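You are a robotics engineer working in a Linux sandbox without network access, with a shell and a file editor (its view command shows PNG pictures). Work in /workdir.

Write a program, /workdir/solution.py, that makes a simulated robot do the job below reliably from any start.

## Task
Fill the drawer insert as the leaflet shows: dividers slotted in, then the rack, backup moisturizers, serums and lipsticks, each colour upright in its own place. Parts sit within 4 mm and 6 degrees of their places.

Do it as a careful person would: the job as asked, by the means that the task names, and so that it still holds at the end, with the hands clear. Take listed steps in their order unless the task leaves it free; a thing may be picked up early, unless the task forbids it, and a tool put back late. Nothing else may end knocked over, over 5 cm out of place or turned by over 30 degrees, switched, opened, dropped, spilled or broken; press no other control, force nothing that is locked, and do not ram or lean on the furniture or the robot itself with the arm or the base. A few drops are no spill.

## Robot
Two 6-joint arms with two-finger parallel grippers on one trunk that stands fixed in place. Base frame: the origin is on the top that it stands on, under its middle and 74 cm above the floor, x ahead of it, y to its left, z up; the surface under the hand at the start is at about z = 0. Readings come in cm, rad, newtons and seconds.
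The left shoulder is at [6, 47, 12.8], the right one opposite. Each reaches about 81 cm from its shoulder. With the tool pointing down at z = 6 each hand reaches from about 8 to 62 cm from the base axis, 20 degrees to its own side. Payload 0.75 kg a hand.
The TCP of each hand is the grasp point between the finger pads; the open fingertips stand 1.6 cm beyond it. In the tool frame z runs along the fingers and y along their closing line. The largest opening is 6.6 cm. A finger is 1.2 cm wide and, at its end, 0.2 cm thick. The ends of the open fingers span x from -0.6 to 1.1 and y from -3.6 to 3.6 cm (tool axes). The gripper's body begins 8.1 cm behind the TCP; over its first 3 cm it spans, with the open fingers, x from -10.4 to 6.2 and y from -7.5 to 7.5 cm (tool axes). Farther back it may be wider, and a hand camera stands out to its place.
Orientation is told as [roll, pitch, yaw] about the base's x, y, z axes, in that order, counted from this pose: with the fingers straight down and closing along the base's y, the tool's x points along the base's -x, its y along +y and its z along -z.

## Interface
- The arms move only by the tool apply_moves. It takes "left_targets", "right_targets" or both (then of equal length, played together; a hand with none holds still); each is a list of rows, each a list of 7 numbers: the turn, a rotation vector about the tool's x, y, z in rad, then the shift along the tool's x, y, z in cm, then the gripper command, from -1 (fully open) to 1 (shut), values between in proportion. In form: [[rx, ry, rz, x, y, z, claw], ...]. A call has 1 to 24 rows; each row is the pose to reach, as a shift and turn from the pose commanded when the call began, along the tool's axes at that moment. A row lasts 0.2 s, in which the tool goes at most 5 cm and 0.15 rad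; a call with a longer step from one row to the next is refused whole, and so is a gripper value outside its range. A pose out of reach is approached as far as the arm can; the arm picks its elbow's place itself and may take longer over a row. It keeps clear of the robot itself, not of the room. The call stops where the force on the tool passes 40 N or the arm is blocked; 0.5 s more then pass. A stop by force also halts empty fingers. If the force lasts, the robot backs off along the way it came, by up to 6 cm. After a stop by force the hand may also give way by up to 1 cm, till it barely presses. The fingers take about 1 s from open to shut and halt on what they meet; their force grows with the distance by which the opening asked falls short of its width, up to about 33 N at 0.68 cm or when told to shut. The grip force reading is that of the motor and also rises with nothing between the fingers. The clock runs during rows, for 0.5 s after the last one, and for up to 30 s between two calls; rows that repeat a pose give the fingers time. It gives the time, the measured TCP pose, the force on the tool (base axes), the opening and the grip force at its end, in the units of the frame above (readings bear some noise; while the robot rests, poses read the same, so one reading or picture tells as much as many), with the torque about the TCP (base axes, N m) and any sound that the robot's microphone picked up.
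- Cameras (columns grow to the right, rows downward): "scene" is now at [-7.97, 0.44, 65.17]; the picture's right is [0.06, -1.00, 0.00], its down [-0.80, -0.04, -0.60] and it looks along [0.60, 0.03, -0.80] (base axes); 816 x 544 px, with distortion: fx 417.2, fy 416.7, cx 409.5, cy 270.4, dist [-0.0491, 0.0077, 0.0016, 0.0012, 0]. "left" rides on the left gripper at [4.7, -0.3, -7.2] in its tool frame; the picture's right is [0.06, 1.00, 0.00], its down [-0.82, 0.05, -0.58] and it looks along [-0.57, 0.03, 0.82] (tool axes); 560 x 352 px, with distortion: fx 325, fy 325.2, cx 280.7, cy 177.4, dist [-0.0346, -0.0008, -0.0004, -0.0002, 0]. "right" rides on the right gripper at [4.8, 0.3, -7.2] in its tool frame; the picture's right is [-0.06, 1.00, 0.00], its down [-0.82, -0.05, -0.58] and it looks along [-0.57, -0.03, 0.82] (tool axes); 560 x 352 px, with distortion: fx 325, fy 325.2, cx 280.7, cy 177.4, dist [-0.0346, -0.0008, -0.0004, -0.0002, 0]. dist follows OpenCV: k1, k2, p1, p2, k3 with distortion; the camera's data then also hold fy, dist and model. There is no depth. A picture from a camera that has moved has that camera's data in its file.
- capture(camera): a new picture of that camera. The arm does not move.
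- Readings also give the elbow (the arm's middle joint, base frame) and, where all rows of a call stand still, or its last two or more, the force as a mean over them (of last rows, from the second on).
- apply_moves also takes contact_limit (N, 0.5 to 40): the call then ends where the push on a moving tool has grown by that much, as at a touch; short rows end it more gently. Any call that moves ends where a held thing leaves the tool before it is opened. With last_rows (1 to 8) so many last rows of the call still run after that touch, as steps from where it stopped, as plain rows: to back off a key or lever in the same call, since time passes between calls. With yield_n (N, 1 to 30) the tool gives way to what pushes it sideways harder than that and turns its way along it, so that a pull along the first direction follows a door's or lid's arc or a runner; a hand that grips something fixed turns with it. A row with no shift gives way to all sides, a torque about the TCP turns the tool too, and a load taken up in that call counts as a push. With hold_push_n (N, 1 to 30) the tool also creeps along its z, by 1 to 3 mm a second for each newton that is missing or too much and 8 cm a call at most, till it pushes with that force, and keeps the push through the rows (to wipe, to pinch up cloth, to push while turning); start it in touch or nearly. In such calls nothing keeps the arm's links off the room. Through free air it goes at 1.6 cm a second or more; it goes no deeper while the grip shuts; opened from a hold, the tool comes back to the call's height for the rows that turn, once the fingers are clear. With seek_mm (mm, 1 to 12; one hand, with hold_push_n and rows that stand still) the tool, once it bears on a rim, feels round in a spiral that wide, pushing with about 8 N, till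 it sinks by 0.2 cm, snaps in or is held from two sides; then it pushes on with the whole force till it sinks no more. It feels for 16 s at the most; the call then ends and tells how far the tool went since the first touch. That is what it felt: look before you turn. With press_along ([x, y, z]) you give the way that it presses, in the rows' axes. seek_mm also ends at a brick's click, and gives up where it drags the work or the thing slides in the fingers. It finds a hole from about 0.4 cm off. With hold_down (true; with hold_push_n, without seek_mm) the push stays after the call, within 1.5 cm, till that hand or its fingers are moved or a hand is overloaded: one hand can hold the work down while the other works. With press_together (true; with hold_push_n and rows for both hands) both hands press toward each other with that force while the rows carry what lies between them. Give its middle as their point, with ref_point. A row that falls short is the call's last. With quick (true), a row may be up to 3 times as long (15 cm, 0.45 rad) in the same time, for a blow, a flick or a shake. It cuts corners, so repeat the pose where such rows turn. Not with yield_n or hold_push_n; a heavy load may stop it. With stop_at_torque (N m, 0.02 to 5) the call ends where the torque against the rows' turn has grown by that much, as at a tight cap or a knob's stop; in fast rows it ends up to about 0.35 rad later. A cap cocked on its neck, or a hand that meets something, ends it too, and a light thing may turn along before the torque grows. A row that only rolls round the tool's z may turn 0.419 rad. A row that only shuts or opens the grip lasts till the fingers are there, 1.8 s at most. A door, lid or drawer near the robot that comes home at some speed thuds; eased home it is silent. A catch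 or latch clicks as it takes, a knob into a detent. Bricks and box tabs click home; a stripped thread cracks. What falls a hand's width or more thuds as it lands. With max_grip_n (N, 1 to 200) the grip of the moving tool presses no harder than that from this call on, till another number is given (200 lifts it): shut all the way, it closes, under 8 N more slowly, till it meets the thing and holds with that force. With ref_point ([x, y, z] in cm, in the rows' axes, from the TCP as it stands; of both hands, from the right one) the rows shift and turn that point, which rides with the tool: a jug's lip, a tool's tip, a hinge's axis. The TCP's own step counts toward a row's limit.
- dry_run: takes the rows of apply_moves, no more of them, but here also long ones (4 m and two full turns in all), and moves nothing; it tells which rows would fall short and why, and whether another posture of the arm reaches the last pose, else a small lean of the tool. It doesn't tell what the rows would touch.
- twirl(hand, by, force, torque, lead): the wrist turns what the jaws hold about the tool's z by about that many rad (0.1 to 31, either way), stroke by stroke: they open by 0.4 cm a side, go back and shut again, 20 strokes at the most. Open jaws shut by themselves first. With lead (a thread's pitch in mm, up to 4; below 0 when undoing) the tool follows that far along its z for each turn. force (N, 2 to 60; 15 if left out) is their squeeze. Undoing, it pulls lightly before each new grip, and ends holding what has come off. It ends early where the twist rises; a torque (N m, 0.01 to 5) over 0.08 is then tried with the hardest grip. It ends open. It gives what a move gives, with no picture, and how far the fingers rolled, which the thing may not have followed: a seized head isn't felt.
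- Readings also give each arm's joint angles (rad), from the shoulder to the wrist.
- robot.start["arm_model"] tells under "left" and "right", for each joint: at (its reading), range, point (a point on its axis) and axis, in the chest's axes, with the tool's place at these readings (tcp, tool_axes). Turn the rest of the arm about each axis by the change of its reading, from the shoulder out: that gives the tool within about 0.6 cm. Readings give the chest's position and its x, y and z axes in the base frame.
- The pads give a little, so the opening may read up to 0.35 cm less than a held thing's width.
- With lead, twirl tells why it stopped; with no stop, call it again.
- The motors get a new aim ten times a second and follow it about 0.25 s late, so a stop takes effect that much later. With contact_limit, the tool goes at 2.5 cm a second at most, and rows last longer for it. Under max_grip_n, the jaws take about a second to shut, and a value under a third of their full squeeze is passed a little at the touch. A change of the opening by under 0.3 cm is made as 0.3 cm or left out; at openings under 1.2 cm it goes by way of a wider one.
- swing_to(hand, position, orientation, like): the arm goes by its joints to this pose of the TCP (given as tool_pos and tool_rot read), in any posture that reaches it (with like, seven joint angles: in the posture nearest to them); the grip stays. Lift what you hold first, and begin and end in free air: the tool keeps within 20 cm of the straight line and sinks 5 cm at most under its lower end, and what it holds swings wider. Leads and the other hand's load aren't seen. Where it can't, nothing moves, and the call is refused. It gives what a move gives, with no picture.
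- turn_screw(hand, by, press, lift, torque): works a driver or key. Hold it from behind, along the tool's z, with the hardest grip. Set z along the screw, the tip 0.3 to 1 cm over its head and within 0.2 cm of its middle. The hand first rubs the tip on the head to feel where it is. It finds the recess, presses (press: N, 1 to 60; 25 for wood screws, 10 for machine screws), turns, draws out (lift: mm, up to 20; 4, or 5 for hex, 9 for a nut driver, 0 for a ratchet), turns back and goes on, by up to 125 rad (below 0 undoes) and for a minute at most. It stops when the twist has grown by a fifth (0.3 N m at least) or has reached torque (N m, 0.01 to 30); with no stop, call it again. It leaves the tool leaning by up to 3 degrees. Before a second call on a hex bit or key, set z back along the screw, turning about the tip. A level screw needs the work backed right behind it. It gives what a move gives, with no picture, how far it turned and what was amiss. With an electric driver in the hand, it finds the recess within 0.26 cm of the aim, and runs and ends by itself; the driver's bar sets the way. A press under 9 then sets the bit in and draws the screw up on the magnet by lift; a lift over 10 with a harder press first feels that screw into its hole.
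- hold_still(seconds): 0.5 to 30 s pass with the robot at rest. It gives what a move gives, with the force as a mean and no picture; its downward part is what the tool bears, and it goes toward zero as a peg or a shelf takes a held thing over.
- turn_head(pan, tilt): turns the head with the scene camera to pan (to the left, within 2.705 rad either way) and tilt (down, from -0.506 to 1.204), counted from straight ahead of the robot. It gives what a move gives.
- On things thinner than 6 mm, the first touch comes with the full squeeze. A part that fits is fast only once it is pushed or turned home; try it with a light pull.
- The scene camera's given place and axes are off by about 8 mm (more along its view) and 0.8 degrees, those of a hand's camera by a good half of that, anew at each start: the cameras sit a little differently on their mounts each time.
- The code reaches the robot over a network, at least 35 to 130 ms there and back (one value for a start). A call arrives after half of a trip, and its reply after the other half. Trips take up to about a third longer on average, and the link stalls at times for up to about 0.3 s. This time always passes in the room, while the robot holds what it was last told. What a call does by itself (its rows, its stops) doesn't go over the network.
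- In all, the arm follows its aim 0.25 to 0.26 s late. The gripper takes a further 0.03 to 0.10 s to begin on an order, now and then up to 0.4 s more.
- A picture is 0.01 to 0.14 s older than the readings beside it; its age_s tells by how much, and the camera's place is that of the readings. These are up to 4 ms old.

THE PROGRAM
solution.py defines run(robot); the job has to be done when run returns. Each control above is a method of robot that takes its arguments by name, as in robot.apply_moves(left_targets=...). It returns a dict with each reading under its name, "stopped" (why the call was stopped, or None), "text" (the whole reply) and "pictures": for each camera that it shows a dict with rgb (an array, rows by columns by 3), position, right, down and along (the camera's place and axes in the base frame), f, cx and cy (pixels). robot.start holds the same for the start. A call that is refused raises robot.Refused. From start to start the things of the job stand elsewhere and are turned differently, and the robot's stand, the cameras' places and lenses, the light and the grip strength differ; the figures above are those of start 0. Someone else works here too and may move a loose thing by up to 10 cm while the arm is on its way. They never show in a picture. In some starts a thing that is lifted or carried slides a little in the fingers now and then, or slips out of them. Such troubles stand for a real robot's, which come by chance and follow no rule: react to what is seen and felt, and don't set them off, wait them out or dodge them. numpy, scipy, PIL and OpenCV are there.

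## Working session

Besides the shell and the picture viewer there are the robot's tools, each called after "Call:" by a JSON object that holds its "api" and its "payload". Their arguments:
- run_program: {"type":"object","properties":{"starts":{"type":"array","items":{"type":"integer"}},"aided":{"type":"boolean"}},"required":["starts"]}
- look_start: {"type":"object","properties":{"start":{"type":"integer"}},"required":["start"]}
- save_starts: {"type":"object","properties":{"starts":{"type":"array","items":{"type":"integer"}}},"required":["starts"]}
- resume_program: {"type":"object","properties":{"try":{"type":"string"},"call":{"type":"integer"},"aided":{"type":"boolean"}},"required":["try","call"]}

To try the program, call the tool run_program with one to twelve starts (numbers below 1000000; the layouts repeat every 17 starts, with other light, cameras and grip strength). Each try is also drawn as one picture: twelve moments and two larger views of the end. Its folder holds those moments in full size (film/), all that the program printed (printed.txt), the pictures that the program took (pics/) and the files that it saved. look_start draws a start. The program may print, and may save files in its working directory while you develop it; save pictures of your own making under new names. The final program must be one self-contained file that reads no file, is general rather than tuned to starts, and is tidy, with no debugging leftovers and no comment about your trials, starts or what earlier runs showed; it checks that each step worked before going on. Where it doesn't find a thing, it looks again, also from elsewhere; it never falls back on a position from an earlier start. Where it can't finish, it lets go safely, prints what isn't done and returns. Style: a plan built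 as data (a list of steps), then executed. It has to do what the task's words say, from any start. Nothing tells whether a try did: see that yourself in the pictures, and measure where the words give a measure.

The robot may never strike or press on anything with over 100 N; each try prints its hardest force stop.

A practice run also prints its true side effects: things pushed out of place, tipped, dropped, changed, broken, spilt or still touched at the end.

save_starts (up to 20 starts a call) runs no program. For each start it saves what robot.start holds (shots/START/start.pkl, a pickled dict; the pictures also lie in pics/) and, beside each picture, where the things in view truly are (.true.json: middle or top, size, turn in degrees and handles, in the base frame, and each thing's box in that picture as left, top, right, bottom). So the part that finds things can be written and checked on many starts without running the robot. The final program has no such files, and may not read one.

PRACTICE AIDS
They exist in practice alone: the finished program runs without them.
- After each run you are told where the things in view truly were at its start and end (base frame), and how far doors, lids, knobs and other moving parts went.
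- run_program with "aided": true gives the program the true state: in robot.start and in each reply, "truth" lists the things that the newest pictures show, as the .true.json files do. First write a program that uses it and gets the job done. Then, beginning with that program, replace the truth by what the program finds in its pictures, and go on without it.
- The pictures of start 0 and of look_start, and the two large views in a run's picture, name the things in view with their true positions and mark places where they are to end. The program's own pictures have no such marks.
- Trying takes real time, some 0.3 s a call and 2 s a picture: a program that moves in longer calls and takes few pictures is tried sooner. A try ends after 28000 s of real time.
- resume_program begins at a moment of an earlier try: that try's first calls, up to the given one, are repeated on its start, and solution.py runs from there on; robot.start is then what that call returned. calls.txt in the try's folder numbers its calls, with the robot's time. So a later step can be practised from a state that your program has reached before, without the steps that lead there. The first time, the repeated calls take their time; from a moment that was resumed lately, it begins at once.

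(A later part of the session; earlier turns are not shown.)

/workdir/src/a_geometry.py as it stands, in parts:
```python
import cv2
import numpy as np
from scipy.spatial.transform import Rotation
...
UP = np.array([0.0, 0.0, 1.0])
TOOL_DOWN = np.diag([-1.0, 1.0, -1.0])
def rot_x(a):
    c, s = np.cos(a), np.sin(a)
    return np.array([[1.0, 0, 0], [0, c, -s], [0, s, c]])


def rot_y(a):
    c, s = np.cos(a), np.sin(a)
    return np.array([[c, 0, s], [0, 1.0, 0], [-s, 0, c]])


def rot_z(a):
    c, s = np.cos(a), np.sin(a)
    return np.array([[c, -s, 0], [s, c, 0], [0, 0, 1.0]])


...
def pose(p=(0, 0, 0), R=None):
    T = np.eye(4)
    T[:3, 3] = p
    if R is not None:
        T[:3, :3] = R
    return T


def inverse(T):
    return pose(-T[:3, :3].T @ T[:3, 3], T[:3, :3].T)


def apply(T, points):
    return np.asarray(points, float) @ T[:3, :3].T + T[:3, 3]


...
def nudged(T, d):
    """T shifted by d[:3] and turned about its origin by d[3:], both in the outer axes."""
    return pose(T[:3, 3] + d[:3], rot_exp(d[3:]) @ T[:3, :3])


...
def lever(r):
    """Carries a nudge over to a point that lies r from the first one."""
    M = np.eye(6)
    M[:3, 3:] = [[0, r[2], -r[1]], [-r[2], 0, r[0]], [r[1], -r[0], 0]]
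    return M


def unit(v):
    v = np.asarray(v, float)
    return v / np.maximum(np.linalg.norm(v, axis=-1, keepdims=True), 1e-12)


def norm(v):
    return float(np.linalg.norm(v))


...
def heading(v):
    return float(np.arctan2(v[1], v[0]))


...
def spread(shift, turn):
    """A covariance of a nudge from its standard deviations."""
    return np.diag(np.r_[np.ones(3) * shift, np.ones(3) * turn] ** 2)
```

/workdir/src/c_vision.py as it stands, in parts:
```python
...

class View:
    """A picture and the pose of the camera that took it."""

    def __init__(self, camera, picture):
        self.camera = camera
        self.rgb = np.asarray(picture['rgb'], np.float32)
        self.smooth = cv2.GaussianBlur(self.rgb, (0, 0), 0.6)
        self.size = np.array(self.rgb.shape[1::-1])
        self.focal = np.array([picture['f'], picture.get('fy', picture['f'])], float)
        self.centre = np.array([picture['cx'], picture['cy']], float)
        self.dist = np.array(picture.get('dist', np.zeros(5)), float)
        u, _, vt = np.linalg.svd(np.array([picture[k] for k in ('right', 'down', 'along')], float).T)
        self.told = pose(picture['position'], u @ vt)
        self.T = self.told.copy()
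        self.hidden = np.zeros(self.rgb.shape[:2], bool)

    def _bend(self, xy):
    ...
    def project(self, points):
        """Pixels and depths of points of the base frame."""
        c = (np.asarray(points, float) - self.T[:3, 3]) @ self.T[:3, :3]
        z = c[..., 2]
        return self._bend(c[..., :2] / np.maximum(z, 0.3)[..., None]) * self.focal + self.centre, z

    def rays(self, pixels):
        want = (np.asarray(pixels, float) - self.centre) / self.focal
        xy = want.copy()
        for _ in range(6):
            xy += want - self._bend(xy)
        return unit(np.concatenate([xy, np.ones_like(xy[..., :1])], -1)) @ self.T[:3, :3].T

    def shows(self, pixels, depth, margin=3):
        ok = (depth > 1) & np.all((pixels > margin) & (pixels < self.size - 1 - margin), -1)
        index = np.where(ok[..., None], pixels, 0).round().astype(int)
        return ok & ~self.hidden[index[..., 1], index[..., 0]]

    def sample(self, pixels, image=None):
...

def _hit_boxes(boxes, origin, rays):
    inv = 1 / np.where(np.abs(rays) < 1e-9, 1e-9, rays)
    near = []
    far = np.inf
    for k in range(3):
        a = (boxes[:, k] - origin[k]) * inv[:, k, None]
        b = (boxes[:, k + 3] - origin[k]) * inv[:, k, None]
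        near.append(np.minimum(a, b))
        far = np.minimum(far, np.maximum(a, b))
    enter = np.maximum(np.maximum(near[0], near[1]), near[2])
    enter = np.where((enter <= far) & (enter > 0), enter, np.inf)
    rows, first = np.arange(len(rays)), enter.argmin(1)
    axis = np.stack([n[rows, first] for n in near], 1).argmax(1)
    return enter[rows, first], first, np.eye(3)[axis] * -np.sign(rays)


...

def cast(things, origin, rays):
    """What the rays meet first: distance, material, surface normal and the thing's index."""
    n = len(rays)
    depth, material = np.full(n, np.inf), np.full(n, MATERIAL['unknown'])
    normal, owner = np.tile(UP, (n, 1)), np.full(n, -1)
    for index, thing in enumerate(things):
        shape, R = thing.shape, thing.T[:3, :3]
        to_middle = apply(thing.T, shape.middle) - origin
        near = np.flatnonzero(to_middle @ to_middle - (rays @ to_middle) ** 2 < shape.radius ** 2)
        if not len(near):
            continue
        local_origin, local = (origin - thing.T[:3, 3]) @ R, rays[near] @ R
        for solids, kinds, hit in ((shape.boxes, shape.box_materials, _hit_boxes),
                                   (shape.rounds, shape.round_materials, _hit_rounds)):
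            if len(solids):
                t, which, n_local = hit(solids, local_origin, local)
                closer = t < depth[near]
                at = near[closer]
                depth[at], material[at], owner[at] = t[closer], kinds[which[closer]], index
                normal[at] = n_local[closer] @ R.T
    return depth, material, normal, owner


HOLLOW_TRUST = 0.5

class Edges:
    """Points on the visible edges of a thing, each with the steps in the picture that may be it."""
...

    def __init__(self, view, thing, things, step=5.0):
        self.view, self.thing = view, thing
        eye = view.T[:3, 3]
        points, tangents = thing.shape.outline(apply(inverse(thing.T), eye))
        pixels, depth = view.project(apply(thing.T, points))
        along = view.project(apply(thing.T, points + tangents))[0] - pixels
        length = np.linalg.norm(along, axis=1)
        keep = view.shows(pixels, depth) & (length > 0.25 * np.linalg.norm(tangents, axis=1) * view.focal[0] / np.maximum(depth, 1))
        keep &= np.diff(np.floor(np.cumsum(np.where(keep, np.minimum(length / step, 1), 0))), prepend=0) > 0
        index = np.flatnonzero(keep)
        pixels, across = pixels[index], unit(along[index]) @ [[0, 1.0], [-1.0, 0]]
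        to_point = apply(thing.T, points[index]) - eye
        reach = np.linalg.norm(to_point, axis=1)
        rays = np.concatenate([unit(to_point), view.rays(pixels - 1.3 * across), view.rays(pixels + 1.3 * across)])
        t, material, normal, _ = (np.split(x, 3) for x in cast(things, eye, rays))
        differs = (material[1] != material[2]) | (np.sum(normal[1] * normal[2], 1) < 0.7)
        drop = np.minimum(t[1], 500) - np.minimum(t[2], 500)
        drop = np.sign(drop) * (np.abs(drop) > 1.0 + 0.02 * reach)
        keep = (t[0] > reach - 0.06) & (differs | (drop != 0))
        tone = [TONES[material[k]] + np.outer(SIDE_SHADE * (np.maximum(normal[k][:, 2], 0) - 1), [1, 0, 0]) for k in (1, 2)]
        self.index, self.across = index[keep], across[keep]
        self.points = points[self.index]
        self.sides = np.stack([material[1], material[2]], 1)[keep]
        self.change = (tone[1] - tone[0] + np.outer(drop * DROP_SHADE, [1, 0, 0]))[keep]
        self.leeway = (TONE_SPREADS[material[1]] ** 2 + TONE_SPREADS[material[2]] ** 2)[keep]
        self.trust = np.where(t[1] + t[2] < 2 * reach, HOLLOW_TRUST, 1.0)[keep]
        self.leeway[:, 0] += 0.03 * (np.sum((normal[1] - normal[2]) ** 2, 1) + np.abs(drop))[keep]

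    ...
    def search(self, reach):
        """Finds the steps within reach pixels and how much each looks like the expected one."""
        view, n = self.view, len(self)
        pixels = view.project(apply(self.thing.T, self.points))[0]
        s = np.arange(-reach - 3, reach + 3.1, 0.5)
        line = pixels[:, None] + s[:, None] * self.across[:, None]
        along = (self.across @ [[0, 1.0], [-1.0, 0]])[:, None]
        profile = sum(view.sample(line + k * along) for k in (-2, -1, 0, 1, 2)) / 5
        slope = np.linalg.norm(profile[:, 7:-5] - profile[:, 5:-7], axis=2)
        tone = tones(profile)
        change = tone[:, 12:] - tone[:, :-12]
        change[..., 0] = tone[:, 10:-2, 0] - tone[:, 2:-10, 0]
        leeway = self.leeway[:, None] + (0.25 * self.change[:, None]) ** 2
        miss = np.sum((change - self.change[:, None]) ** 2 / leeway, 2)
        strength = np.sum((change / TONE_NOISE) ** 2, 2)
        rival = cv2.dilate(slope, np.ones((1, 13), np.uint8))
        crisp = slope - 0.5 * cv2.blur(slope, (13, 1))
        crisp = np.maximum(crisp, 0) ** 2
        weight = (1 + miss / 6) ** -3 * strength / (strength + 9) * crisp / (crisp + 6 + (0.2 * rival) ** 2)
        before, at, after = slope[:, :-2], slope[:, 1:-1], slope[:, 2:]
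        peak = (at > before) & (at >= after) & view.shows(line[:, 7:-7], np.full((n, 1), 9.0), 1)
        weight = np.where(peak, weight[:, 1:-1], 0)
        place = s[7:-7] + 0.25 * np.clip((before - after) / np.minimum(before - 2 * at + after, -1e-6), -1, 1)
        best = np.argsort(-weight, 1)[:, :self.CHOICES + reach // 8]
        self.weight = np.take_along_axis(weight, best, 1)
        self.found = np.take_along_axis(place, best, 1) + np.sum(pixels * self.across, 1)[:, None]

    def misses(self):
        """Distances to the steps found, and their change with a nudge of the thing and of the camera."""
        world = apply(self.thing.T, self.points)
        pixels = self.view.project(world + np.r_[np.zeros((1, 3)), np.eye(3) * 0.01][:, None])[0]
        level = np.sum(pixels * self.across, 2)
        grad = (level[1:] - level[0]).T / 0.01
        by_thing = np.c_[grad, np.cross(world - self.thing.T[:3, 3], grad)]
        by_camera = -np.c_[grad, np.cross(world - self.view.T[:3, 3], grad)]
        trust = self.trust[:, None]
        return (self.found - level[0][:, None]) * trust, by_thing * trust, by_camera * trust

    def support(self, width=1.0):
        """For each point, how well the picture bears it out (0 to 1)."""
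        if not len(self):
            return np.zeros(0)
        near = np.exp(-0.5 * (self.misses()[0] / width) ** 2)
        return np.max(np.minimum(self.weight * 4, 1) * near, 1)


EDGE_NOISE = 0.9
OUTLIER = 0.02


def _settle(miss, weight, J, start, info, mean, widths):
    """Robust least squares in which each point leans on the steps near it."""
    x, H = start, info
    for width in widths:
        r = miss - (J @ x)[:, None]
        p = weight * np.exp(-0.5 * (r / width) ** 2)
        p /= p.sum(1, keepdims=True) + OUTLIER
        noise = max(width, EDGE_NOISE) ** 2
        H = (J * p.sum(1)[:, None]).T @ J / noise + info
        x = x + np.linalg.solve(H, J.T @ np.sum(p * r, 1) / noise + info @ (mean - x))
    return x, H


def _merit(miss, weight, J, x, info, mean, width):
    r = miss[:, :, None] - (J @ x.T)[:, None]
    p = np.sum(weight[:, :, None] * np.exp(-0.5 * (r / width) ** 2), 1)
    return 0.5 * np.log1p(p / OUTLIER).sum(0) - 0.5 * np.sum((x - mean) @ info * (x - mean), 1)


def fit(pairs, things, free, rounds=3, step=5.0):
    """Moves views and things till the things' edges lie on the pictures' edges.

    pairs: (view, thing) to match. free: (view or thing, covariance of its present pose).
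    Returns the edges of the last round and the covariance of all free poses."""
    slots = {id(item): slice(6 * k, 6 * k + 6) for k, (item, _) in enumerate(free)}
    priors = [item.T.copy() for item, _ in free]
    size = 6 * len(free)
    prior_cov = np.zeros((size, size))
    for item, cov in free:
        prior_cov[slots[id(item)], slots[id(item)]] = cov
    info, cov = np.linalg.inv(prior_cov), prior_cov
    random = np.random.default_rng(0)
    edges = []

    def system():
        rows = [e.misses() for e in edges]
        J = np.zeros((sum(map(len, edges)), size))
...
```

View /workdir/v/a.png

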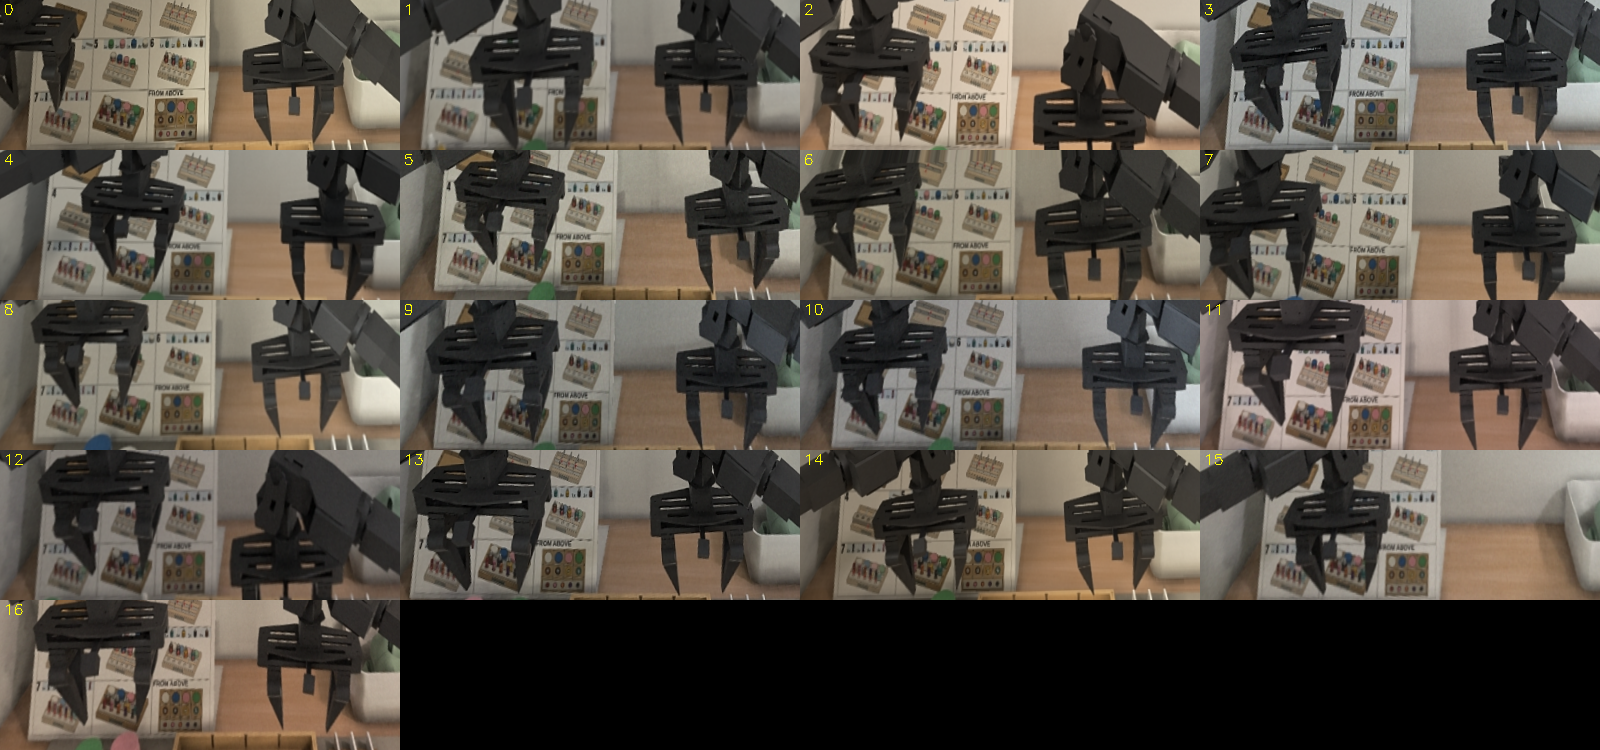

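```bash
cd /workdir; mkdir -p old; cp src/*.py old/; git init -q 2>/dev/null; printf 'runs\nshots\nv\npics\nstart0\n*.pkl\n__pycache__\n' > .gitignore
cat > src/b_models.py <<'E'
# ----------------------------------------------------------------------------
# What the things look like
# ----------------------------------------------------------------------------


def tones(rgb):
    """Log brightness, yellowness and redness: their differences don't depend on the light."""
    r, g, b = np.moveaxis(np.log(np.asarray(rgb, np.float32) + 12), -1, 0)
    return np.stack([(r + g + b) / 3, (r + g) / 2 - b, r - g], -1)


# The three tones of each material next to the grey mat, and how far they stray.
COLOURS = {
    'unknown': ((0.1, 0.08, 0.04), (0.8, 0.3, 0.25)),
    'table': ((0.35, 0.19, 0.14), (0.18, 0.05, 0.04)),
    'mat': ((0.0, 0.02, 0.01), (0.22, 0.04, 0.03)),
    'wood': ((0.3, 0.3, 0.14), (0.13, 0.05, 0.03)),
    'groove': ((-0.2, 0.33, 0.15), (0.4, 0.1, 0.05)),
    'label': ((-0.3, -0.08, -0.19), (0.2, 0.08, 0.08)),
    'divider': ((0.55, 0.0, 0.0), (0.2, 0.07, 0.04)),
    'holder': ((0.0, 0.3, 0.2), (0.25, 0.08, 0.06)),
    'rack': ((0.55, 0.03, 0.01), (0.15, 0.04, 0.03)),
    'hole': ((0.1, 0.06, 0.02), (0.35, 0.08, 0.06)),
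    'robot': ((-0.85, -0.03, -0.02), (0.35, 0.08, 0.06)),
    'gold': ((0.2, 0.3, 0.1), (0.3, 0.15, 0.1)),
    'steel': ((0.2, 0.03, 0.0), (0.3, 0.08, 0.05)),
    'rubber': ((0.55, -0.02, 0.0), (0.2, 0.06, 0.04)),
    'white jar': ((0.5, 0.0, 0.0), (0.2, 0.06, 0.04)),
    'blue jar': ((-0.4, -0.6, -0.4), (0.25, 0.2, 0.15)),
    'pink jar': ((0.25, 0.0, 0.25), (0.2, 0.08, 0.1)),
    'green jar': ((-0.25, 0.1, -0.5), (0.25, 0.12, 0.15)),
    'brown serum': ((-0.4, 0.6, 0.45), (0.3, 0.2, 0.15)),
    'black serum': ((-0.7, 0.0, 0.0), (0.35, 0.1, 0.08)),
    'yellow serum': ((0.0, 0.8, 0.15), (0.25, 0.25, 0.1)),
    'teal serum': ((-0.15, -0.3, -0.5), (0.25, 0.15, 0.2)),
    'red lipstick': ((-0.3, 0.4, 0.9), (0.3, 0.2, 0.25)),
    'pink lipstick': ((0.25, 0.0, 0.4), (0.25, 0.1, 0.15)),
    'orange lipstick': ((0.0, 0.7, 0.5), (0.25, 0.2, 0.15)),
    'purple lipstick': ((-0.3, -0.4, 0.35), (0.3, 0.15, 0.15)),
    'black lipstick': ((-0.75, 0.0, 0.0), (0.35, 0.1, 0.08)),
}
MATERIAL = {name: k for k, name in enumerate(COLOURS)}
TONES = np.array([c for c, _ in COLOURS.values()])
TONE_SPREADS = np.array([s for _, s in COLOURS.values()])
TONE_NOISE = np.array([0.025, 0.03, 0.025])
SIDE_SHADE = 0.3
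DROP_SHADE = 0.15


def block(material, x, y, z, x_end=None, y_end=None):
    """A box from its ranges. It tapers where other ranges are given for the end of its z range."""
    ends = [(z[0], x, y), (z[1], x_end or x, y_end or y)]
    ends.sort(key=lambda end: end[0])
    corners = [[[(a, b, level) for b in sorted(ys)] for a in sorted(xs)] for level, xs, ys in ends]
    return np.array(corners, float), MATERIAL[material]


def cone(material, z, radius, end_radius=None, x=0.0, y=0.0):
    """A cylinder or cone along z."""
    return np.array([x, y, z[0], z[1], radius, end_radius or radius], float), MATERIAL[material]


class Shape:
    """A solid made of blocks and cones."""

    GRAIN = 0.12

    def __init__(self, *solids):
        blocks, cones = ([s for s in solids if s[0].ndim == n] for n in (4, 1))
        self.corners = np.array([s[0] for s in blocks]).reshape(-1, 2, 2, 2, 3)
        self.cones = np.array([s[0] for s in cones]).reshape(-1, 6)
        self.block_materials, self.cone_materials = (np.array([s[1] for s in group], int) for group in (blocks, cones))
        self.planes = np.array([self._faces(c) for c in self.corners]).reshape(-1, 6, 4)
        points = list(self.corners.reshape(-1, 3))
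        for x, y, z0, z1, r0, r1 in self.cones:
            points += [(x - r0, y - r0, z0), (x + r0, y + r0, z0), (x - r1, y - r1, z1), (x + r1, y + r1, z1)]
        self.low, self.high = np.min(points, 0), np.max(points, 0)
        self.middle, self.radius = (self.low + self.high) / 2, norm(self.high - self.low) / 2
        self._fixed = None

    @staticmethod
    def _faces(corners):
        planes = []
        for axis in range(3):
            for side in (0, 1):
                face = np.take(corners, side, axis)
                normal = unit(np.cross(face[1, 1] - face[0, 0], face[1, 0] - face[0, 1]))
                normal *= np.sign(normal @ (face.mean((0, 1)) - corners.mean((0, 1, 2))))
                planes.append(np.r_[normal, normal @ face[0, 0]])
        return planes

    def _line(self, a, b):
        count = max(1, int(round(norm(b - a) / self.GRAIN)))
        t = (np.arange(count)[:, None] + 0.5) / count
        return a + t * (b - a), np.tile((b - a) / count, (count, 1))

    def _sharp_edges(self):
        for corners in self.corners:
            for axis in range(3):
                for a, b in zip(*np.moveaxis(corners, axis, 0).reshape(2, 4, 3)):
                    if norm(b - a) > 0.25:
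                        yield self._line(a, b)
        for x, y, z, r in dict.fromkeys((x, y, z, r) for x, y, *zr in self.cones for z, r in zip(zr[:2], zr[2:])):
            count = max(6, int(2 * np.pi * r / self.GRAIN))
            a = np.arange(count) * 2 * np.pi / count
            yield (np.c_[x + r * np.cos(a), y + r * np.sin(a), z + 0 * a],
                   np.c_[-np.sin(a), np.cos(a), 0 * a] * 2 * np.pi * r / count)

    def outline(self, eye):
        """Points on all edges and on the flanks as seen from eye, and the step along each."""
        if self._fixed is None:
            self._fixed = tuple(np.concatenate(x) for x in zip(*self._sharp_edges()))
        parts = [self._fixed]
        for x, y, z0, z1, r0, r1 in self.cones:
            level = (r0 + (r1 - r0) * (eye[2] - z0) / (z1 - z0)) / max(np.hypot(eye[0] - x, eye[1] - y), 1e-6)
            if abs(level) < 1 and z1 - z0 > 0.1:
                for a in heading(eye - [x, y, 0]) + np.array([1, -1]) * np.arccos(level):
                    out = np.array([np.cos(a), np.sin(a), 0])
                    parts.append(self._line([x, y, z0] + out * (r0 + 0.004), [x, y, z1] + out * (r1 + 0.004)))
        return tuple(np.concatenate(x) for x in zip(*parts))

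    def skin(self, spacing):
        """Points all over the surface."""
        def steps(length):
            return np.linspace(0, 1, int(np.ceil(length / spacing)) + 1)

        points = []
        for corners in self.corners:
            grid = corners
            for axis in range(3):
                a, b = np.moveaxis(grid, axis, 0)
                t = steps(np.linalg.norm(b - a, axis=-1).max())[:, None, None, None]
                grid = np.moveaxis(a + t * (b - a), 0, axis)
            outside = np.ones(grid.shape[:3], bool)
            outside[1:-1, 1:-1, 1:-1] = False
            points.append(grid[outside])
        for x, y, z0, z1, r0, r1 in self.cones:
            rings = [(z0 + t * (z1 - z0), r0 + t * (r1 - r0)) for t in steps(z1 - z0)]
            rings += [(z, t * r) for z, r in ((z0, r0), (z1, r1)) for t in steps(r)[:-1]]
            for z, r in rings:
                a = steps(2 * np.pi * r) * 2 * np.pi
                points.append(np.c_[x + r * np.cos(a), y + r * np.sin(a), z + 0 * a])
        return np.concatenate(points)

    def _hit_blocks(self, origin, rays):
        normals = self.planes[..., :3]
        closing = (rays @ normals.reshape(-1, 3).T).reshape(len(rays), -1, 6)
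        closing[np.abs(closing) < 1e-9] = 1e-9
        t = (self.planes[..., 3] - normals @ origin) / closing
        entries = np.where(closing < 0, t, -np.inf)
        enter, leave = entries.max(2), np.where(closing > 0, t, np.inf).min(2)
        enter = np.where((enter <= leave) & (enter > 0), enter, np.inf)
        rows, first = np.arange(len(rays)), enter.argmin(1)
        return enter[rows, first], self.block_materials[first], normals[first, entries[rows, first].argmax(1)]

    def _hit_cones(self, origin, rays):
        cx, cy, z0, z1, r0, r1 = self.cones.T
        slope = (r1 - r0) / (z1 - z0)
        ox, oy, r = origin[0] - cx, origin[1] - cy, r0 + slope * (origin[2] - z0)
        dx, dy, dz = (rays[:, k, None] for k in range(3))
        dz = np.where(np.abs(dz) < 1e-9, 1e-9, dz)
        a = dx * dx + dy * dy - (slope * dz) ** 2
        a = np.where(np.abs(a) < 1e-12, 1e-12, a)
        b = ox * dx + oy * dy - r * slope * dz
        disc = b * b - a * (ox * ox + oy * oy - r * r)
        side = (-b - np.sqrt(np.maximum(disc, 0))) / a
        z = origin[2] + side * dz
        side = np.where((disc > 0) & (side > 0) & (z >= z0) & (z <= z1), side, np.inf)
        cap = (np.where(dz < 0, z1, z0) - origin[2]) / dz
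        inside = (ox + cap * dx) ** 2 + (oy + cap * dy) ** 2 <= np.where(dz < 0, r1, r0) ** 2
        cap = np.where(inside & (cap > 0), cap, np.inf)
        enter = np.minimum(side, cap)
        rows, first = np.arange(len(rays)), enter.argmin(1)
        depth = enter[rows, first]
        at = origin + rays * np.where(np.isfinite(depth), depth, 0)[:, None]
        outward = unit(np.c_[unit(at[:, :2] - self.cones[first, :2]), -slope[first]])
        on_cap = cap[rows, first] < side[rows, first]
        return depth, self.cone_materials[first], np.where(on_cap[:, None], UP * -np.sign(dz), outward)

    def hits(self, origin, rays):
        """Distance, material and surface normal where the rays meet the blocks, and the cones."""
        if len(self.corners):
            yield self._hit_blocks(origin, rays)
        if len(self.cones):
            yield self._hit_cones(origin, rays)


Placed = namedtuple('Placed', 'shape T')


def cast(scene, origin, rays):
    """What the rays meet first in a list of placed shapes: distance, material, normal and index."""
    n = len(rays)
    depth, material = np.full(n, np.inf), np.full(n, MATERIAL['unknown'])
    normal, owner = np.tile(UP, (n, 1)), np.full(n, -1)
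    for index, (shape, T) in enumerate(scene):
        R = T[:3, :3]
        to_middle = apply(T, shape.middle) - origin
        near = np.flatnonzero(to_middle @ to_middle - (rays @ to_middle) ** 2 < shape.radius ** 2)
        if len(near):
            for t, kind, facing in shape.hits((origin - T[:3, 3]) @ R, rays[near] @ R):
                closer = t < depth[near]
                at = near[closer]
                depth[at], material[at], normal[at], owner[at] = t[closer], kind[closer], facing[closer] @ R.T, index
    return depth, material, normal, owner


E
cat > src/b_parts.py <<'E'
# Every part has its origin under its middle. The insert's x points to its back wall.
PAINT = 0.004
RIM, FLOOR = 3.7, 0.8
OUTER, INNER = (10.3, 14.9), (9.42, 14.0)
GROOVE_DEPTH, GROOVE_HALF = 0.41, 0.237
LONG_GROOVES, SHORT_GROOVES = (2.755, -3.24), (7.1, 0.0, -7.1)


def insert_shape():
    (X, Y), (x, y), tall, deep = OUTER, INNER, (0.07, RIM), (FLOOR, RIM + PAINT)
    solids = [block('wood', (-x, x), (-y, y), (0.07, FLOOR)), block('label', (-X - 0.03, -X), (-4.82, 4.82), (0.87, 2.96))]
    for s in (1, -1):
        solids += [block('wood', (s * x, s * X), (-Y, Y), tall), block('wood', (-X, X), (s * y, s * Y), tall)]
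        solids += [block('groove', (g - GROOVE_HALF, g + GROOVE_HALF), (s * (y - PAINT), s * (y + GROOVE_DEPTH)), deep)
                   for g in LONG_GROOVES]
    solids += [block('groove', (x - PAINT, x + GROOVE_DEPTH), (g - GROOVE_HALF, g + GROOVE_HALF), deep) for g in SHORT_GROOVES]
    return Shape(*solids)


E
cat > src/c_beliefs.py <<'E'
# ----------------------------------------------------------------------------
# Uncertain frames: arms, cameras and things share one covariance
# ----------------------------------------------------------------------------


class Beliefs:
    def __init__(self):
        self.frames, self.cov = [], np.zeros((0, 0))

    def enrol(self, frame):
        self.frames.append(frame)
        self.cov = np.pad(self.cov, (0, 6))
        return slice(len(self.cov) - 6, len(self.cov))

    def correct(self, change):
        for frame in self.frames:
            if change[frame.slot].any():
                frame.correct(change[frame.slot])

    def save(self):
        return self.cov.copy(), [(frame.parent, frame.local) for frame in self.frames]

    def restore(self, saved):
        self.cov = saved[0].copy()
        for frame, (parent, local) in zip(self.frames, saved[1]):
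            frame.parent, frame.local = parent, local

    def doubt(self, frame, base=None):
        """The covariance of a frame's pose, in the base axes, as seen from another frame."""
        J = frame.jacobian()
        if base is not None:
            J = J - lever(frame.T[:3, 3] - base.T[:3, 3]) @ base.jacobian()
        return J @ self.cov @ J.T


class Frame:
    """A pose relative to a parent frame. Its state is a nudge in the parent's axes."""

    def __init__(self, beliefs, parent=None, local=None, doubt=None, shape=None):
        self.beliefs, self.parent, self.shape = beliefs, parent, shape
        self.local = pose() if local is None else local
        self.slot = beliefs.enrol(self)
        if doubt is not None:
            self.loosen(doubt)

    @property
    def T(self):
        return self.local if self.parent is None else self.parent.T @ self.local

    def correct(self, change):
        self.local = nudged(self.local, change)

    def _inherited(self, parent):
        if parent is None:
            return np.zeros((6, len(self.beliefs.cov))), np.eye(6)
        T = parent.T
        return lever(self.T[:3, 3] - T[:3, 3]) @ parent.jacobian(), np.kron(np.eye(2), T[:3, :3])

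    def jacobian(self):
        """How the frame is nudged in the base axes by the states of all frames."""
        J, axes = self._inherited(self.parent)
        J[:, self.slot] += axes
        return J

    def loosen(self, doubt):
        self.beliefs.cov[self.slot, self.slot] += doubt

    def fade(self, kept, doubt):
        """Keeps only a share of what is known, and draws the rest anew from doubt."""
        cov = self.beliefs.cov
        cov[self.slot] *= kept
        cov[:, self.slot] *= kept
        self.loosen((1 - kept ** 2) * doubt)

    def reset(self, local, doubt, parent=None):
        self.parent, self.local = parent, local
        self.fade(0.0, doubt)

    def attach(self, parent):
        """From now on the frame rides with this parent, or rests if there is none."""
        inherited, axes = self._inherited(parent)
        change = np.eye(len(self.beliefs.cov))
        change[self.slot] = axes.T @ (self.jacobian() - inherited)
        self.beliefs.cov = change @ self.beliefs.cov @ change.T
        self.local, self.parent = (self.T if parent is None else inverse(parent.T) @ self.T), parent


E
python3 - <<'E'
s=open('/workdir/src/a_geometry.py').read()
s=s.replace("import cv2\n","from collections import namedtuple\n\nimport cv2\n").rstrip('\n')+'\n\n\n'
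open('/workdir/src/a_geometry.py','w').write(s)
s=open('/workdir/old/c_vision.py').read()
view=s[:s.index('def _hit_boxes')]
view=view.replace('''    """A picture and the pose of the camera that took it."""

    def __init__(self, camera, picture):
        self.camera = camera
''','''    """A picture, and the frame of the camera that took it."""

    def __init__(self, picture, frame):
        self.frame = frame
''').replace('''        u, _, vt = np.linalg.svd(np.array([picture[k] for k in ('right', 'down', 'along')], float).T)
        self.told = pose(picture['position'], u @ vt)
        self.T = self.told.copy()
        self.hidden = np.zeros(self.rgb.shape[:2], bool)
''','''
    @property
    def T(self):
        return self.frame.T
''').replace('''        c = (np.asarray(points, float) - self.T[:3, 3]) @ self.T[:3, :3]
''','''        c = apply(inverse(self.T), points)
''').replace('''        ok = (depth > 1) & np.all((pixels > margin) & (pixels < self.size - 1 - margin), -1)
        index = np.where(ok[..., None], pixels, 0).round().astype(int)
        return ok & ~self.hidden[index[..., 1], index[..., 0]]
''','''        return (depth > 1) & np.all((pixels > margin) & (pixels < self.size - 1 - margin), -1)
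''').replace('class View:','''def told_pose(picture):
    u, _, vt = np.linalg.svd(np.array([picture[k] for k in ('right', 'down', 'along')], float).T)
    return pose(picture['position'], u @ vt)


class View:''')
edges=s[s.index('HOLLOW_TRUST ='):s.index('EDGE_NOISE =')]
edges=edges.replace('thing, things, step','thing, scene, step').replace('cast(things,','cast(scene,')
fit='''EDGE_NOISE = 0.9
OUTLIER = 0.02


class Steps:
    """The steps found near all edge points, as a linear problem in unknowns of unit variance."""

    def __init__(self, miss, weight, J, mean):
        self.miss, self.weight, self.J, self.mean = miss, weight, J, mean

    def settle(self, x, width):
        """Robust least squares in which each point leans on the steps near it."""
        for w in np.r_[np.geomspace(width, 0.8, 7), 0.7, 0.7]:
            r = self.miss - (self.J @ x)[:, None]
            p = self.weight * np.exp(-0.5 * (r / w) ** 2)
            p /= p.sum(1, keepdims=True) + OUTLIER
            noise = max(w, EDGE_NOISE) ** 2
            H = (self.J * p.sum(1)[:, None]).T @ self.J / noise + np.eye(len(x))
            x = x + np.linalg.solve(H, self.J.T @ np.sum(p * r, 1) / noise + self.mean - x)
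        return x, H

    def merits(self, tries, width, skip=1):
        r = self.miss[::skip, :, None] - (self.J[::skip] @ tries.T)[:, None]
        p = np.sum(self.weight[::skip, :, None] * np.exp(-0.5 * (r / width) ** 2), 1)
        return 0.5 * skip * np.log1p(p / OUTLIER).sum(0) - 0.5 * np.sum((tries - self.mean) ** 2, 1)

    def solve(self, doubt, share, random):
        """The best of many starts, for points that may be off by doubt pixels."""
        size = len(self.mean)
        starts, width = [np.zeros(size)], float(np.clip(doubt, 1.2, 3.0))
        if doubt <= 1.2:
            return self.settle(starts[0], width)
        tries = random.normal(size=(int(min(1500, 60 * doubt)), size)) * share
        width = max(1.5, 0.3 * doubt)
        order = np.argsort(-self.merits(tries, width, max(1, len(self.J) // 300)))
        starts += list(tries[order[:int(min(12, 3 + doubt))]])
        results = []
        for _ in range(3):
            results += [self.settle(x, width) for x in starts]
            x, H = results[int(np.argmax(self.merits(np.array([r[0] for r in results]), 0.8)))]
            results, width = [(x, H)], min(width, 2.0)
            loose = np.eye(size) + (H - np.eye(size)) * min(0.1, 0.6 / len(self.J))
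            starts = x + random.normal(size=(8, size)) @ np.linalg.cholesky(np.linalg.inv(loose)).T
        return x, H


class Fit:
    """Corrects the beliefs so that the edges of things lie on the edges in pictures.

    pairs lists (view, thing) to match; scene gives the placed shapes that may hide them."""

    def __init__(self, beliefs, pairs, scene, rounds=3, step=5.0):
        frames = list(dict.fromkeys(f for view, thing in pairs for f in (view.frame, thing)))
        A = np.concatenate([f.jacobian() for f in frames])
        values, vectors = np.linalg.eigh(A @ beliefs.cov @ A.T)
        values, vectors = values[values > 1e-10], vectors[:, values > 1e-10]
        to_states = beliefs.cov @ A.T @ vectors / np.sqrt(values)
        self.nudges = dict(zip(frames, np.split(vectors * np.sqrt(values), len(frames))))
        self.moved, H = np.zeros(len(values)), np.eye(len(values))
        random = np.random.default_rng(0)
        for turn in range(rounds):
            shapes = scene()
            self.edges = [e for e in (Edges(view, thing, shapes, step) for view, thing in pairs) if len(e)]
            if not self.edges:
                break
            doubts = [np.sqrt(np.percentile(np.sum(self._slopes(e) ** 2, 1), 80)) * 0.3 ** turn for e in self.edges]
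            for e, doubt in zip(self.edges, doubts):
                e.search(int(np.clip(3 * doubt + 3, 4, 70)))
            x, H = self.steps().solve(max(doubts), 0.4 ** turn, random)
            self.moved += x
            beliefs.correct(to_states @ x)
        beliefs.cov -= to_states @ (np.eye(len(H)) - np.linalg.inv(H)) @ to_states.T

    def _slopes(self, edges):
        by_thing, by_camera = edges.slopes()
        return by_thing @ self.nudges[edges.thing] + by_camera @ self.nudges[edges.view.frame]

    def steps(self):
        most = max(e.weight.shape[1] for e in self.edges)

        def stack(rows):
            return np.concatenate([np.pad(r, ((0, 0), (0, most - r.shape[1]))) for r in rows])

        return Steps(stack(e.misses() for e in self.edges), stack(e.weight for e in self.edges),
                     np.concatenate([self._slopes(e) for e in self.edges]), -self.moved)

    def support(self, thing=None, view=None):
        """How well the pictures bear out the edges (0 to 1), and how many points were looked at."""
        each = [e.support() for e in self.edges if thing in (None, e.thing) and view in (None, e.view)]
        each = np.concatenate(each + [np.zeros(0)])
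        return each.sum() / max(len(each), 1), len(each)


'''
a=edges.index('    def misses(self):');b=edges.index('    def support(')
edges=edges[:a]+'''    def misses(self):
        """The distances from the points to the steps found."""
        pixels = self.view.project(apply(self.thing.T, self.points))[0]
        return (self.found - np.sum(pixels * self.across, 1)[:, None]) * self.trust[:, None]

    def slopes(self):
        """How far the points move across their edges with a nudge of the thing, and of the camera."""
        T = self.thing.T
        world = apply(T, self.points)
        pixels = self.view.project(world + np.r_[np.zeros((1, 3)), np.eye(3) * 0.01][:, None])[0]
        level = np.sum(pixels * self.across, 2)
        grad = (level[1:] - level[0]).T / 0.01 * self.trust[:, None]
        return np.c_[grad, np.cross(world - T[:3, 3], grad)], -np.c_[grad, np.cross(world - self.view.T[:3, 3], grad)]

'''+edges[b:].replace('self.misses()[0]','self.misses()').replace('''        if not len(self):
            return np.zeros(0)
''','')
edges=edges.replace("np.full((n, 1), 9.0), 1)","9.0, 1)")
open('/workdir/src/d_vision.py','w').write(view+edges+fit)
E
rm src/c_vision.py
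cat > src/e_hand.py <<'E'
# ----------------------------------------------------------------------------
# The robot's build
# ----------------------------------------------------------------------------

SHOULDERS = {'left': np.array([6.0, 47.0, 12.8]), 'right': np.array([6.0, -47.0, 12.8])}
UPPER_ARM, FOREARM, WRIST = np.array([5.955, 0.0, 30.0]), 30.0, 19.975
JOINT_LOW = np.array([-3.0, -1.7, 0.45, -2.95, 0.25, -3.0])
JOINT_HIGH = np.array([3.0, 1.17, 3.0, 2.95, 2.12, 3.0])
FULL_GAP = 6.6


def links(side, q):
    """The frames of the upper arm, the forearm and the tool."""
    upper = pose(SHOULDERS[side], rot_z(q[0]) @ rot_y(q[1]))
    fore = upper @ pose(UPPER_ARM, rot_y(q[2]) @ rot_z(q[3]))
    R = rot_y(q[4]) @ rot_z(q[5])
    return upper, fore, fore @ pose(FOREARM * UP + WRIST * R[:, 2], R)


def forward(side, q):
    return links(side, q)[2]


def joint_nudges(side, q):
    """How each joint nudges the tool."""
    upper, fore, tool = links(side, q)
    wrist = apply(fore, FOREARM * UP)
    axes = np.array([UP, upper[:3, 1], upper[:3, 1], fore[:3, 2], fore[:3, 1], tool[:3, 2]])
    pivots = np.array([upper[:3, 3], upper[:3, 3], fore[:3, 3], wrist, wrist, wrist])
    return np.r_[np.cross(axes, tool[:3, 3] - pivots).T, axes.T]


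def backward(side, T):
    """The joint angles for a tool pose; the arm is stretched out where it is too far."""
    w = T[:3, 3] - WRIST * T[:3, 2] - SHOULDERS[side]
    upper, crook = norm(UPPER_ARM), np.arctan2(UPPER_ARM[0], UPPER_ARM[2])
    bend = np.arccos(np.clip((w @ w - upper ** 2 - FOREARM ** 2) / (2 * upper * FOREARM), -1, 1))
    lean = np.arctan2(np.hypot(w[0], w[1]), w[2]) - np.arctan2(FOREARM * np.sin(bend), upper + FOREARM * np.cos(bend))
    M = (rot_z(heading(w)) @ rot_y(lean + bend)).T @ T[:3, :3]
    return np.array([heading(w), lean - crook, bend + crook, heading(M[:, 2]),
                     np.arccos(np.clip(M[2, 2], -1, 1)), np.arctan2(M[2, 1], -M[2, 0])])


def leeway(q):
    """The least distance of a joint from its limit."""
    return float(np.min(np.minimum(q - JOINT_LOW, JOINT_HIGH - q)))


def read_pose(reply, side):
    roll, pitch, yaw = reply[side + '_tool_rot']
    return pose(reply[side + '_tool_pos'], rot_z(yaw) @ rot_y(pitch) @ rot_x(roll) @ TOOL_DOWN)


class Joints(Frame):
    """The end of an arm. Its state is what the joints' readings are off by."""

    def __init__(self, beliefs, side, doubt):
        super().__init__(beliefs, None, np.zeros(6), doubt)
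        self.side, self.q, self._cached = side, np.zeros(6), (None, None, None)

    @property
    def T(self):
        if self._cached[0] is not self.q or self._cached[1] is not self.local:
            self._cached = self.q, self.local, forward(self.side, self.q + self.local)
        return self._cached[2]

    def correct(self, change):
        self.local = self.local + change

    def jacobian(self):
        J = np.zeros((6, len(self.beliefs.cov)))
        J[:, self.slot] = joint_nudges(self.side, self.q + self.local)
        return J


E
cat > dev/lib.py <<'E'
import glob,os,pickle,sys,time,json
sys.path.insert(0,'/workdir/dev')
for _f in sorted(glob.glob('/workdir/src/*.py')): exec(compile(open(_f).read(),_f,'exec'))
np.set_printoptions(precision=3,suppress=True,linewidth=170)
def draw(view,edges,scale=2,flip=None,crop=None,gamma=1):
    im=np.ascontiguousarray((255*(np.clip(view.rgb[...,::-1],0,255)/255)**gamma).astype(np.uint8))
    im=cv2.resize(im,None,fx=scale,fy=scale,interpolation=cv2.INTER_CUBIC)
    for e in edges:
        if e.view is not view: continue
        px=view.project(apply(e.thing.T,e.points))[0]; s=e.support() if hasattr(e,'weight') else np.ones(len(px))
        for p,k in zip(px,s):
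            cv2.circle(im,tuple(int(v) for v in np.round(((p+.5)*scale-.5)*16)),10 if scale<3 else 18,(0,255,0) if k>.4 else (0,0,255),-1,cv2.LINE_AA,4)
    if crop is not None: im=im[int(crop[1]*scale):int(crop[3]*scale),int(crop[0]*scale):int(crop[2]*scale)]
    if view.size[0]<600 if flip is None else flip: im=im[::-1,::-1]
    return np.ascontiguousarray(im)
def render(view,scene,scale=1,alpha=.5,flip=None,gamma=1):
    """picture with the outlines of the rendered models"""
    W,H=(view.size*scale).astype(int);px=(np.stack(np.meshgrid(np.arange(W),np.arange(H)),-1).reshape(-1,2)+.5)/scale-.5
    r=[cast(scene,view.T[:3,3],view.rays(c)) for c in np.array_split(px,max(1,len(px)//30000))]
    d,m,n,o=[np.concatenate(x) for x in zip(*r)];lab=(o*64+m).reshape(H,W);n=n.reshape(H,W,3)
    ed=np.zeros((H,W),bool)
    ed[1:]|=(lab[1:]!=lab[:-1])|(np.sum(n[1:]*n[:-1],2)<.6);ed[:,1:]|=(lab[:,1:]!=lab[:,:-1])|(np.sum(n[:,1:]*n[:,:-1],2)<.6)
    im=draw(view,[],scale,False,None,gamma)[:H,:W];im[ed]=im[ed]*(1-alpha)+np.array([0,255,0])*alpha
    if view.size[0]<600 if flip is None else flip: im=im[::-1,::-1]
    return np.ascontiguousarray(im)
def tile(ims,cols,out):
    ims=list(ims);H=max(i.shape[0] for i in ims);W=max(i.shape[1] for i in ims)
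    ims=[np.pad(i,((0,H-i.shape[0]),(0,W-i.shape[1]),(0,0))) for i in ims]
    while len(ims)%cols: ims.append(ims[0]*0)
    cv2.imwrite(out,np.vstack([np.hstack(ims[i:i+cols]) for i in range(0,len(ims),cols)]))
def bundle(P,sig,build,items,iters=8,widths=(3,2.5,2,1.5,1.2,1,.8,.8),step=4):
    """Fits shape parameters. build(P)->{key:Shape}; items: (beliefs, [(view,thing)], scene()); things carry .key"""
    P0=dict(P);keys=[k for k in P if sig.get(k,.3)>0];n=len(keys)
    Ls=[]
    for B,_,_ in items:
        w,V=np.linalg.eigh(B.cov);Ls.append([V[:,w>1e-10]*np.sqrt(w[w>1e-10]),np.zeros((w>1e-10).sum())])
    for it in range(iters):
        w=widths[min(it,len(widths)-1)]
        S=build(P); D=[build({**P,k:P[k]+1e-5}) for k in keys]
        A=np.diag([1/sig.get(k,.3)**2 for k in keys]);b=A@np.array([P0[k]-P[k] for k in keys]);back=[];sup=[]
        for (B,pairs,scene),Lu in zip(items,Ls):
            L,u=Lu;H=np.eye(len(u));g=-u.copy();C=np.zeros((len(u),n))
            for f in B.frames:
                if getattr(f,'key',None) in S: f.shape=S[f.key]
            for v,th in pairs:
                e=Edges(v,th,scene(v),step)
                if len(e)<5: continue
                e.search(int(3*w+2)); miss=e.misses();Jt,Jc=e.slopes(); J=(Jt@th.jacobian()+Jc@v.frame.jacobian())@L
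                Jp=np.zeros((len(e),n))
                if getattr(th,'key',None) in S:
                  eye=apply(inverse(th.T),v.T[:3,3]);base=th.shape.outline(eye)[0]
                  for k,Sk in enumerate(D):
                    o=Sk[th.key].outline(eye)[0]
                    if len(o)==len(base): Jp[:,k]=np.sum(((o-base)[e.index]/1e-5)@th.T[:3,:3].T*Jt[:,:3],1)
                  sup.append(e.support().mean())
                Jp[np.abs(Jp)>1e3]=0
                p=e.weight*np.exp(-.5*(miss/w)**2);p/=p.sum(1,keepdims=True)+OUTLIER
                W=p.sum(1)[:,None];r=(p*miss).sum(1)
                H+=(J*W).T@J;g+=J.T@r;C+=(J*W).T@Jp;A+=(Jp*W).T@Jp;b+=Jp.T@r
            Hi=np.linalg.inv(H);A-=C.T@Hi@C;b-=C.T@Hi@g;back.append((B,Lu,Hi,g,C))
        d=np.linalg.solve(A,b)*1.2
        for k,x in zip(keys,d): P[k]+=x
        for B,Lu,Hi,g,C in back: du=Hi@(g-C@d);Lu[1]+=du;B.correct(Lu[0]@du)
    S=build(P)
    for B,_,_ in items:
        for f in B.frames:
            if getattr(f,'key',None) in S: f.shape=S[f.key]
    print('support',round(np.mean(sup),3),{k:round(float(P[k]),3) for k in keys})
    return P
E
cat > dev/fingers.py <<'E'
exec(open('/workdir/dev/lib.py').read())
P=dict(xa=-.5,xb=.7,zt=1.6,yt=0.,t=.1,zb=-4.,Xa=-2.5,Xb=2.7,Yi=.5,Yo=2.4)
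def build(P):
    g=P.get
    return {s:Shape(block('robot',(g('xa'),g('xb')),(s*g('yt'),s*(g('yt')+g('t'))),(g('zt'),g('zb')),(g('Xa'),g('Xb')),(s*g('Yi'),s*g('Yo')))) for s in(1,-1)}
S=build(P);items=[]
def item(side,shots):
    B=Beliefs();pic,last=shots[0]
    cam=Frame(B,None,inverse(read_pose(last,side))@told_pose(pic),spread(.4,.008));pairs=[];sc={}
    for pic,last in shots:
        v=View(pic,cam);sc[v]=[]
        for s in(1,-1):
            f=Frame(B,None,pose((0,s*last[side+'_finger_gap']/2,0)),spread((0,.02,0),0),S[s]);f.key=s;pairs.append((v,f));sc[v].append(f)
    cam.told=cam.local
    items.append((B,pairs,lambda v:[Placed(f.shape,f.T) for f in sc[v]]))
for r in(1,3,5):
    L=[e for e in pickle.load(open(f'runs/004_start{r}/log.pkl','rb')) if e['name']=='finger']
    for side in('left','right'): item(side,[(e['pic'],e['last']) for e in L if e['cam']==side][:3])
if __name__=='__main__':
    ims=[render(it[1][0][0],it[2](it[1][0][0]),1,1,gamma=.6) for it in items];tile(ims,3,'v/a.png')
E
rm -f v/a.png; python3 dev/fingers.py
```

```text
(no output)
```

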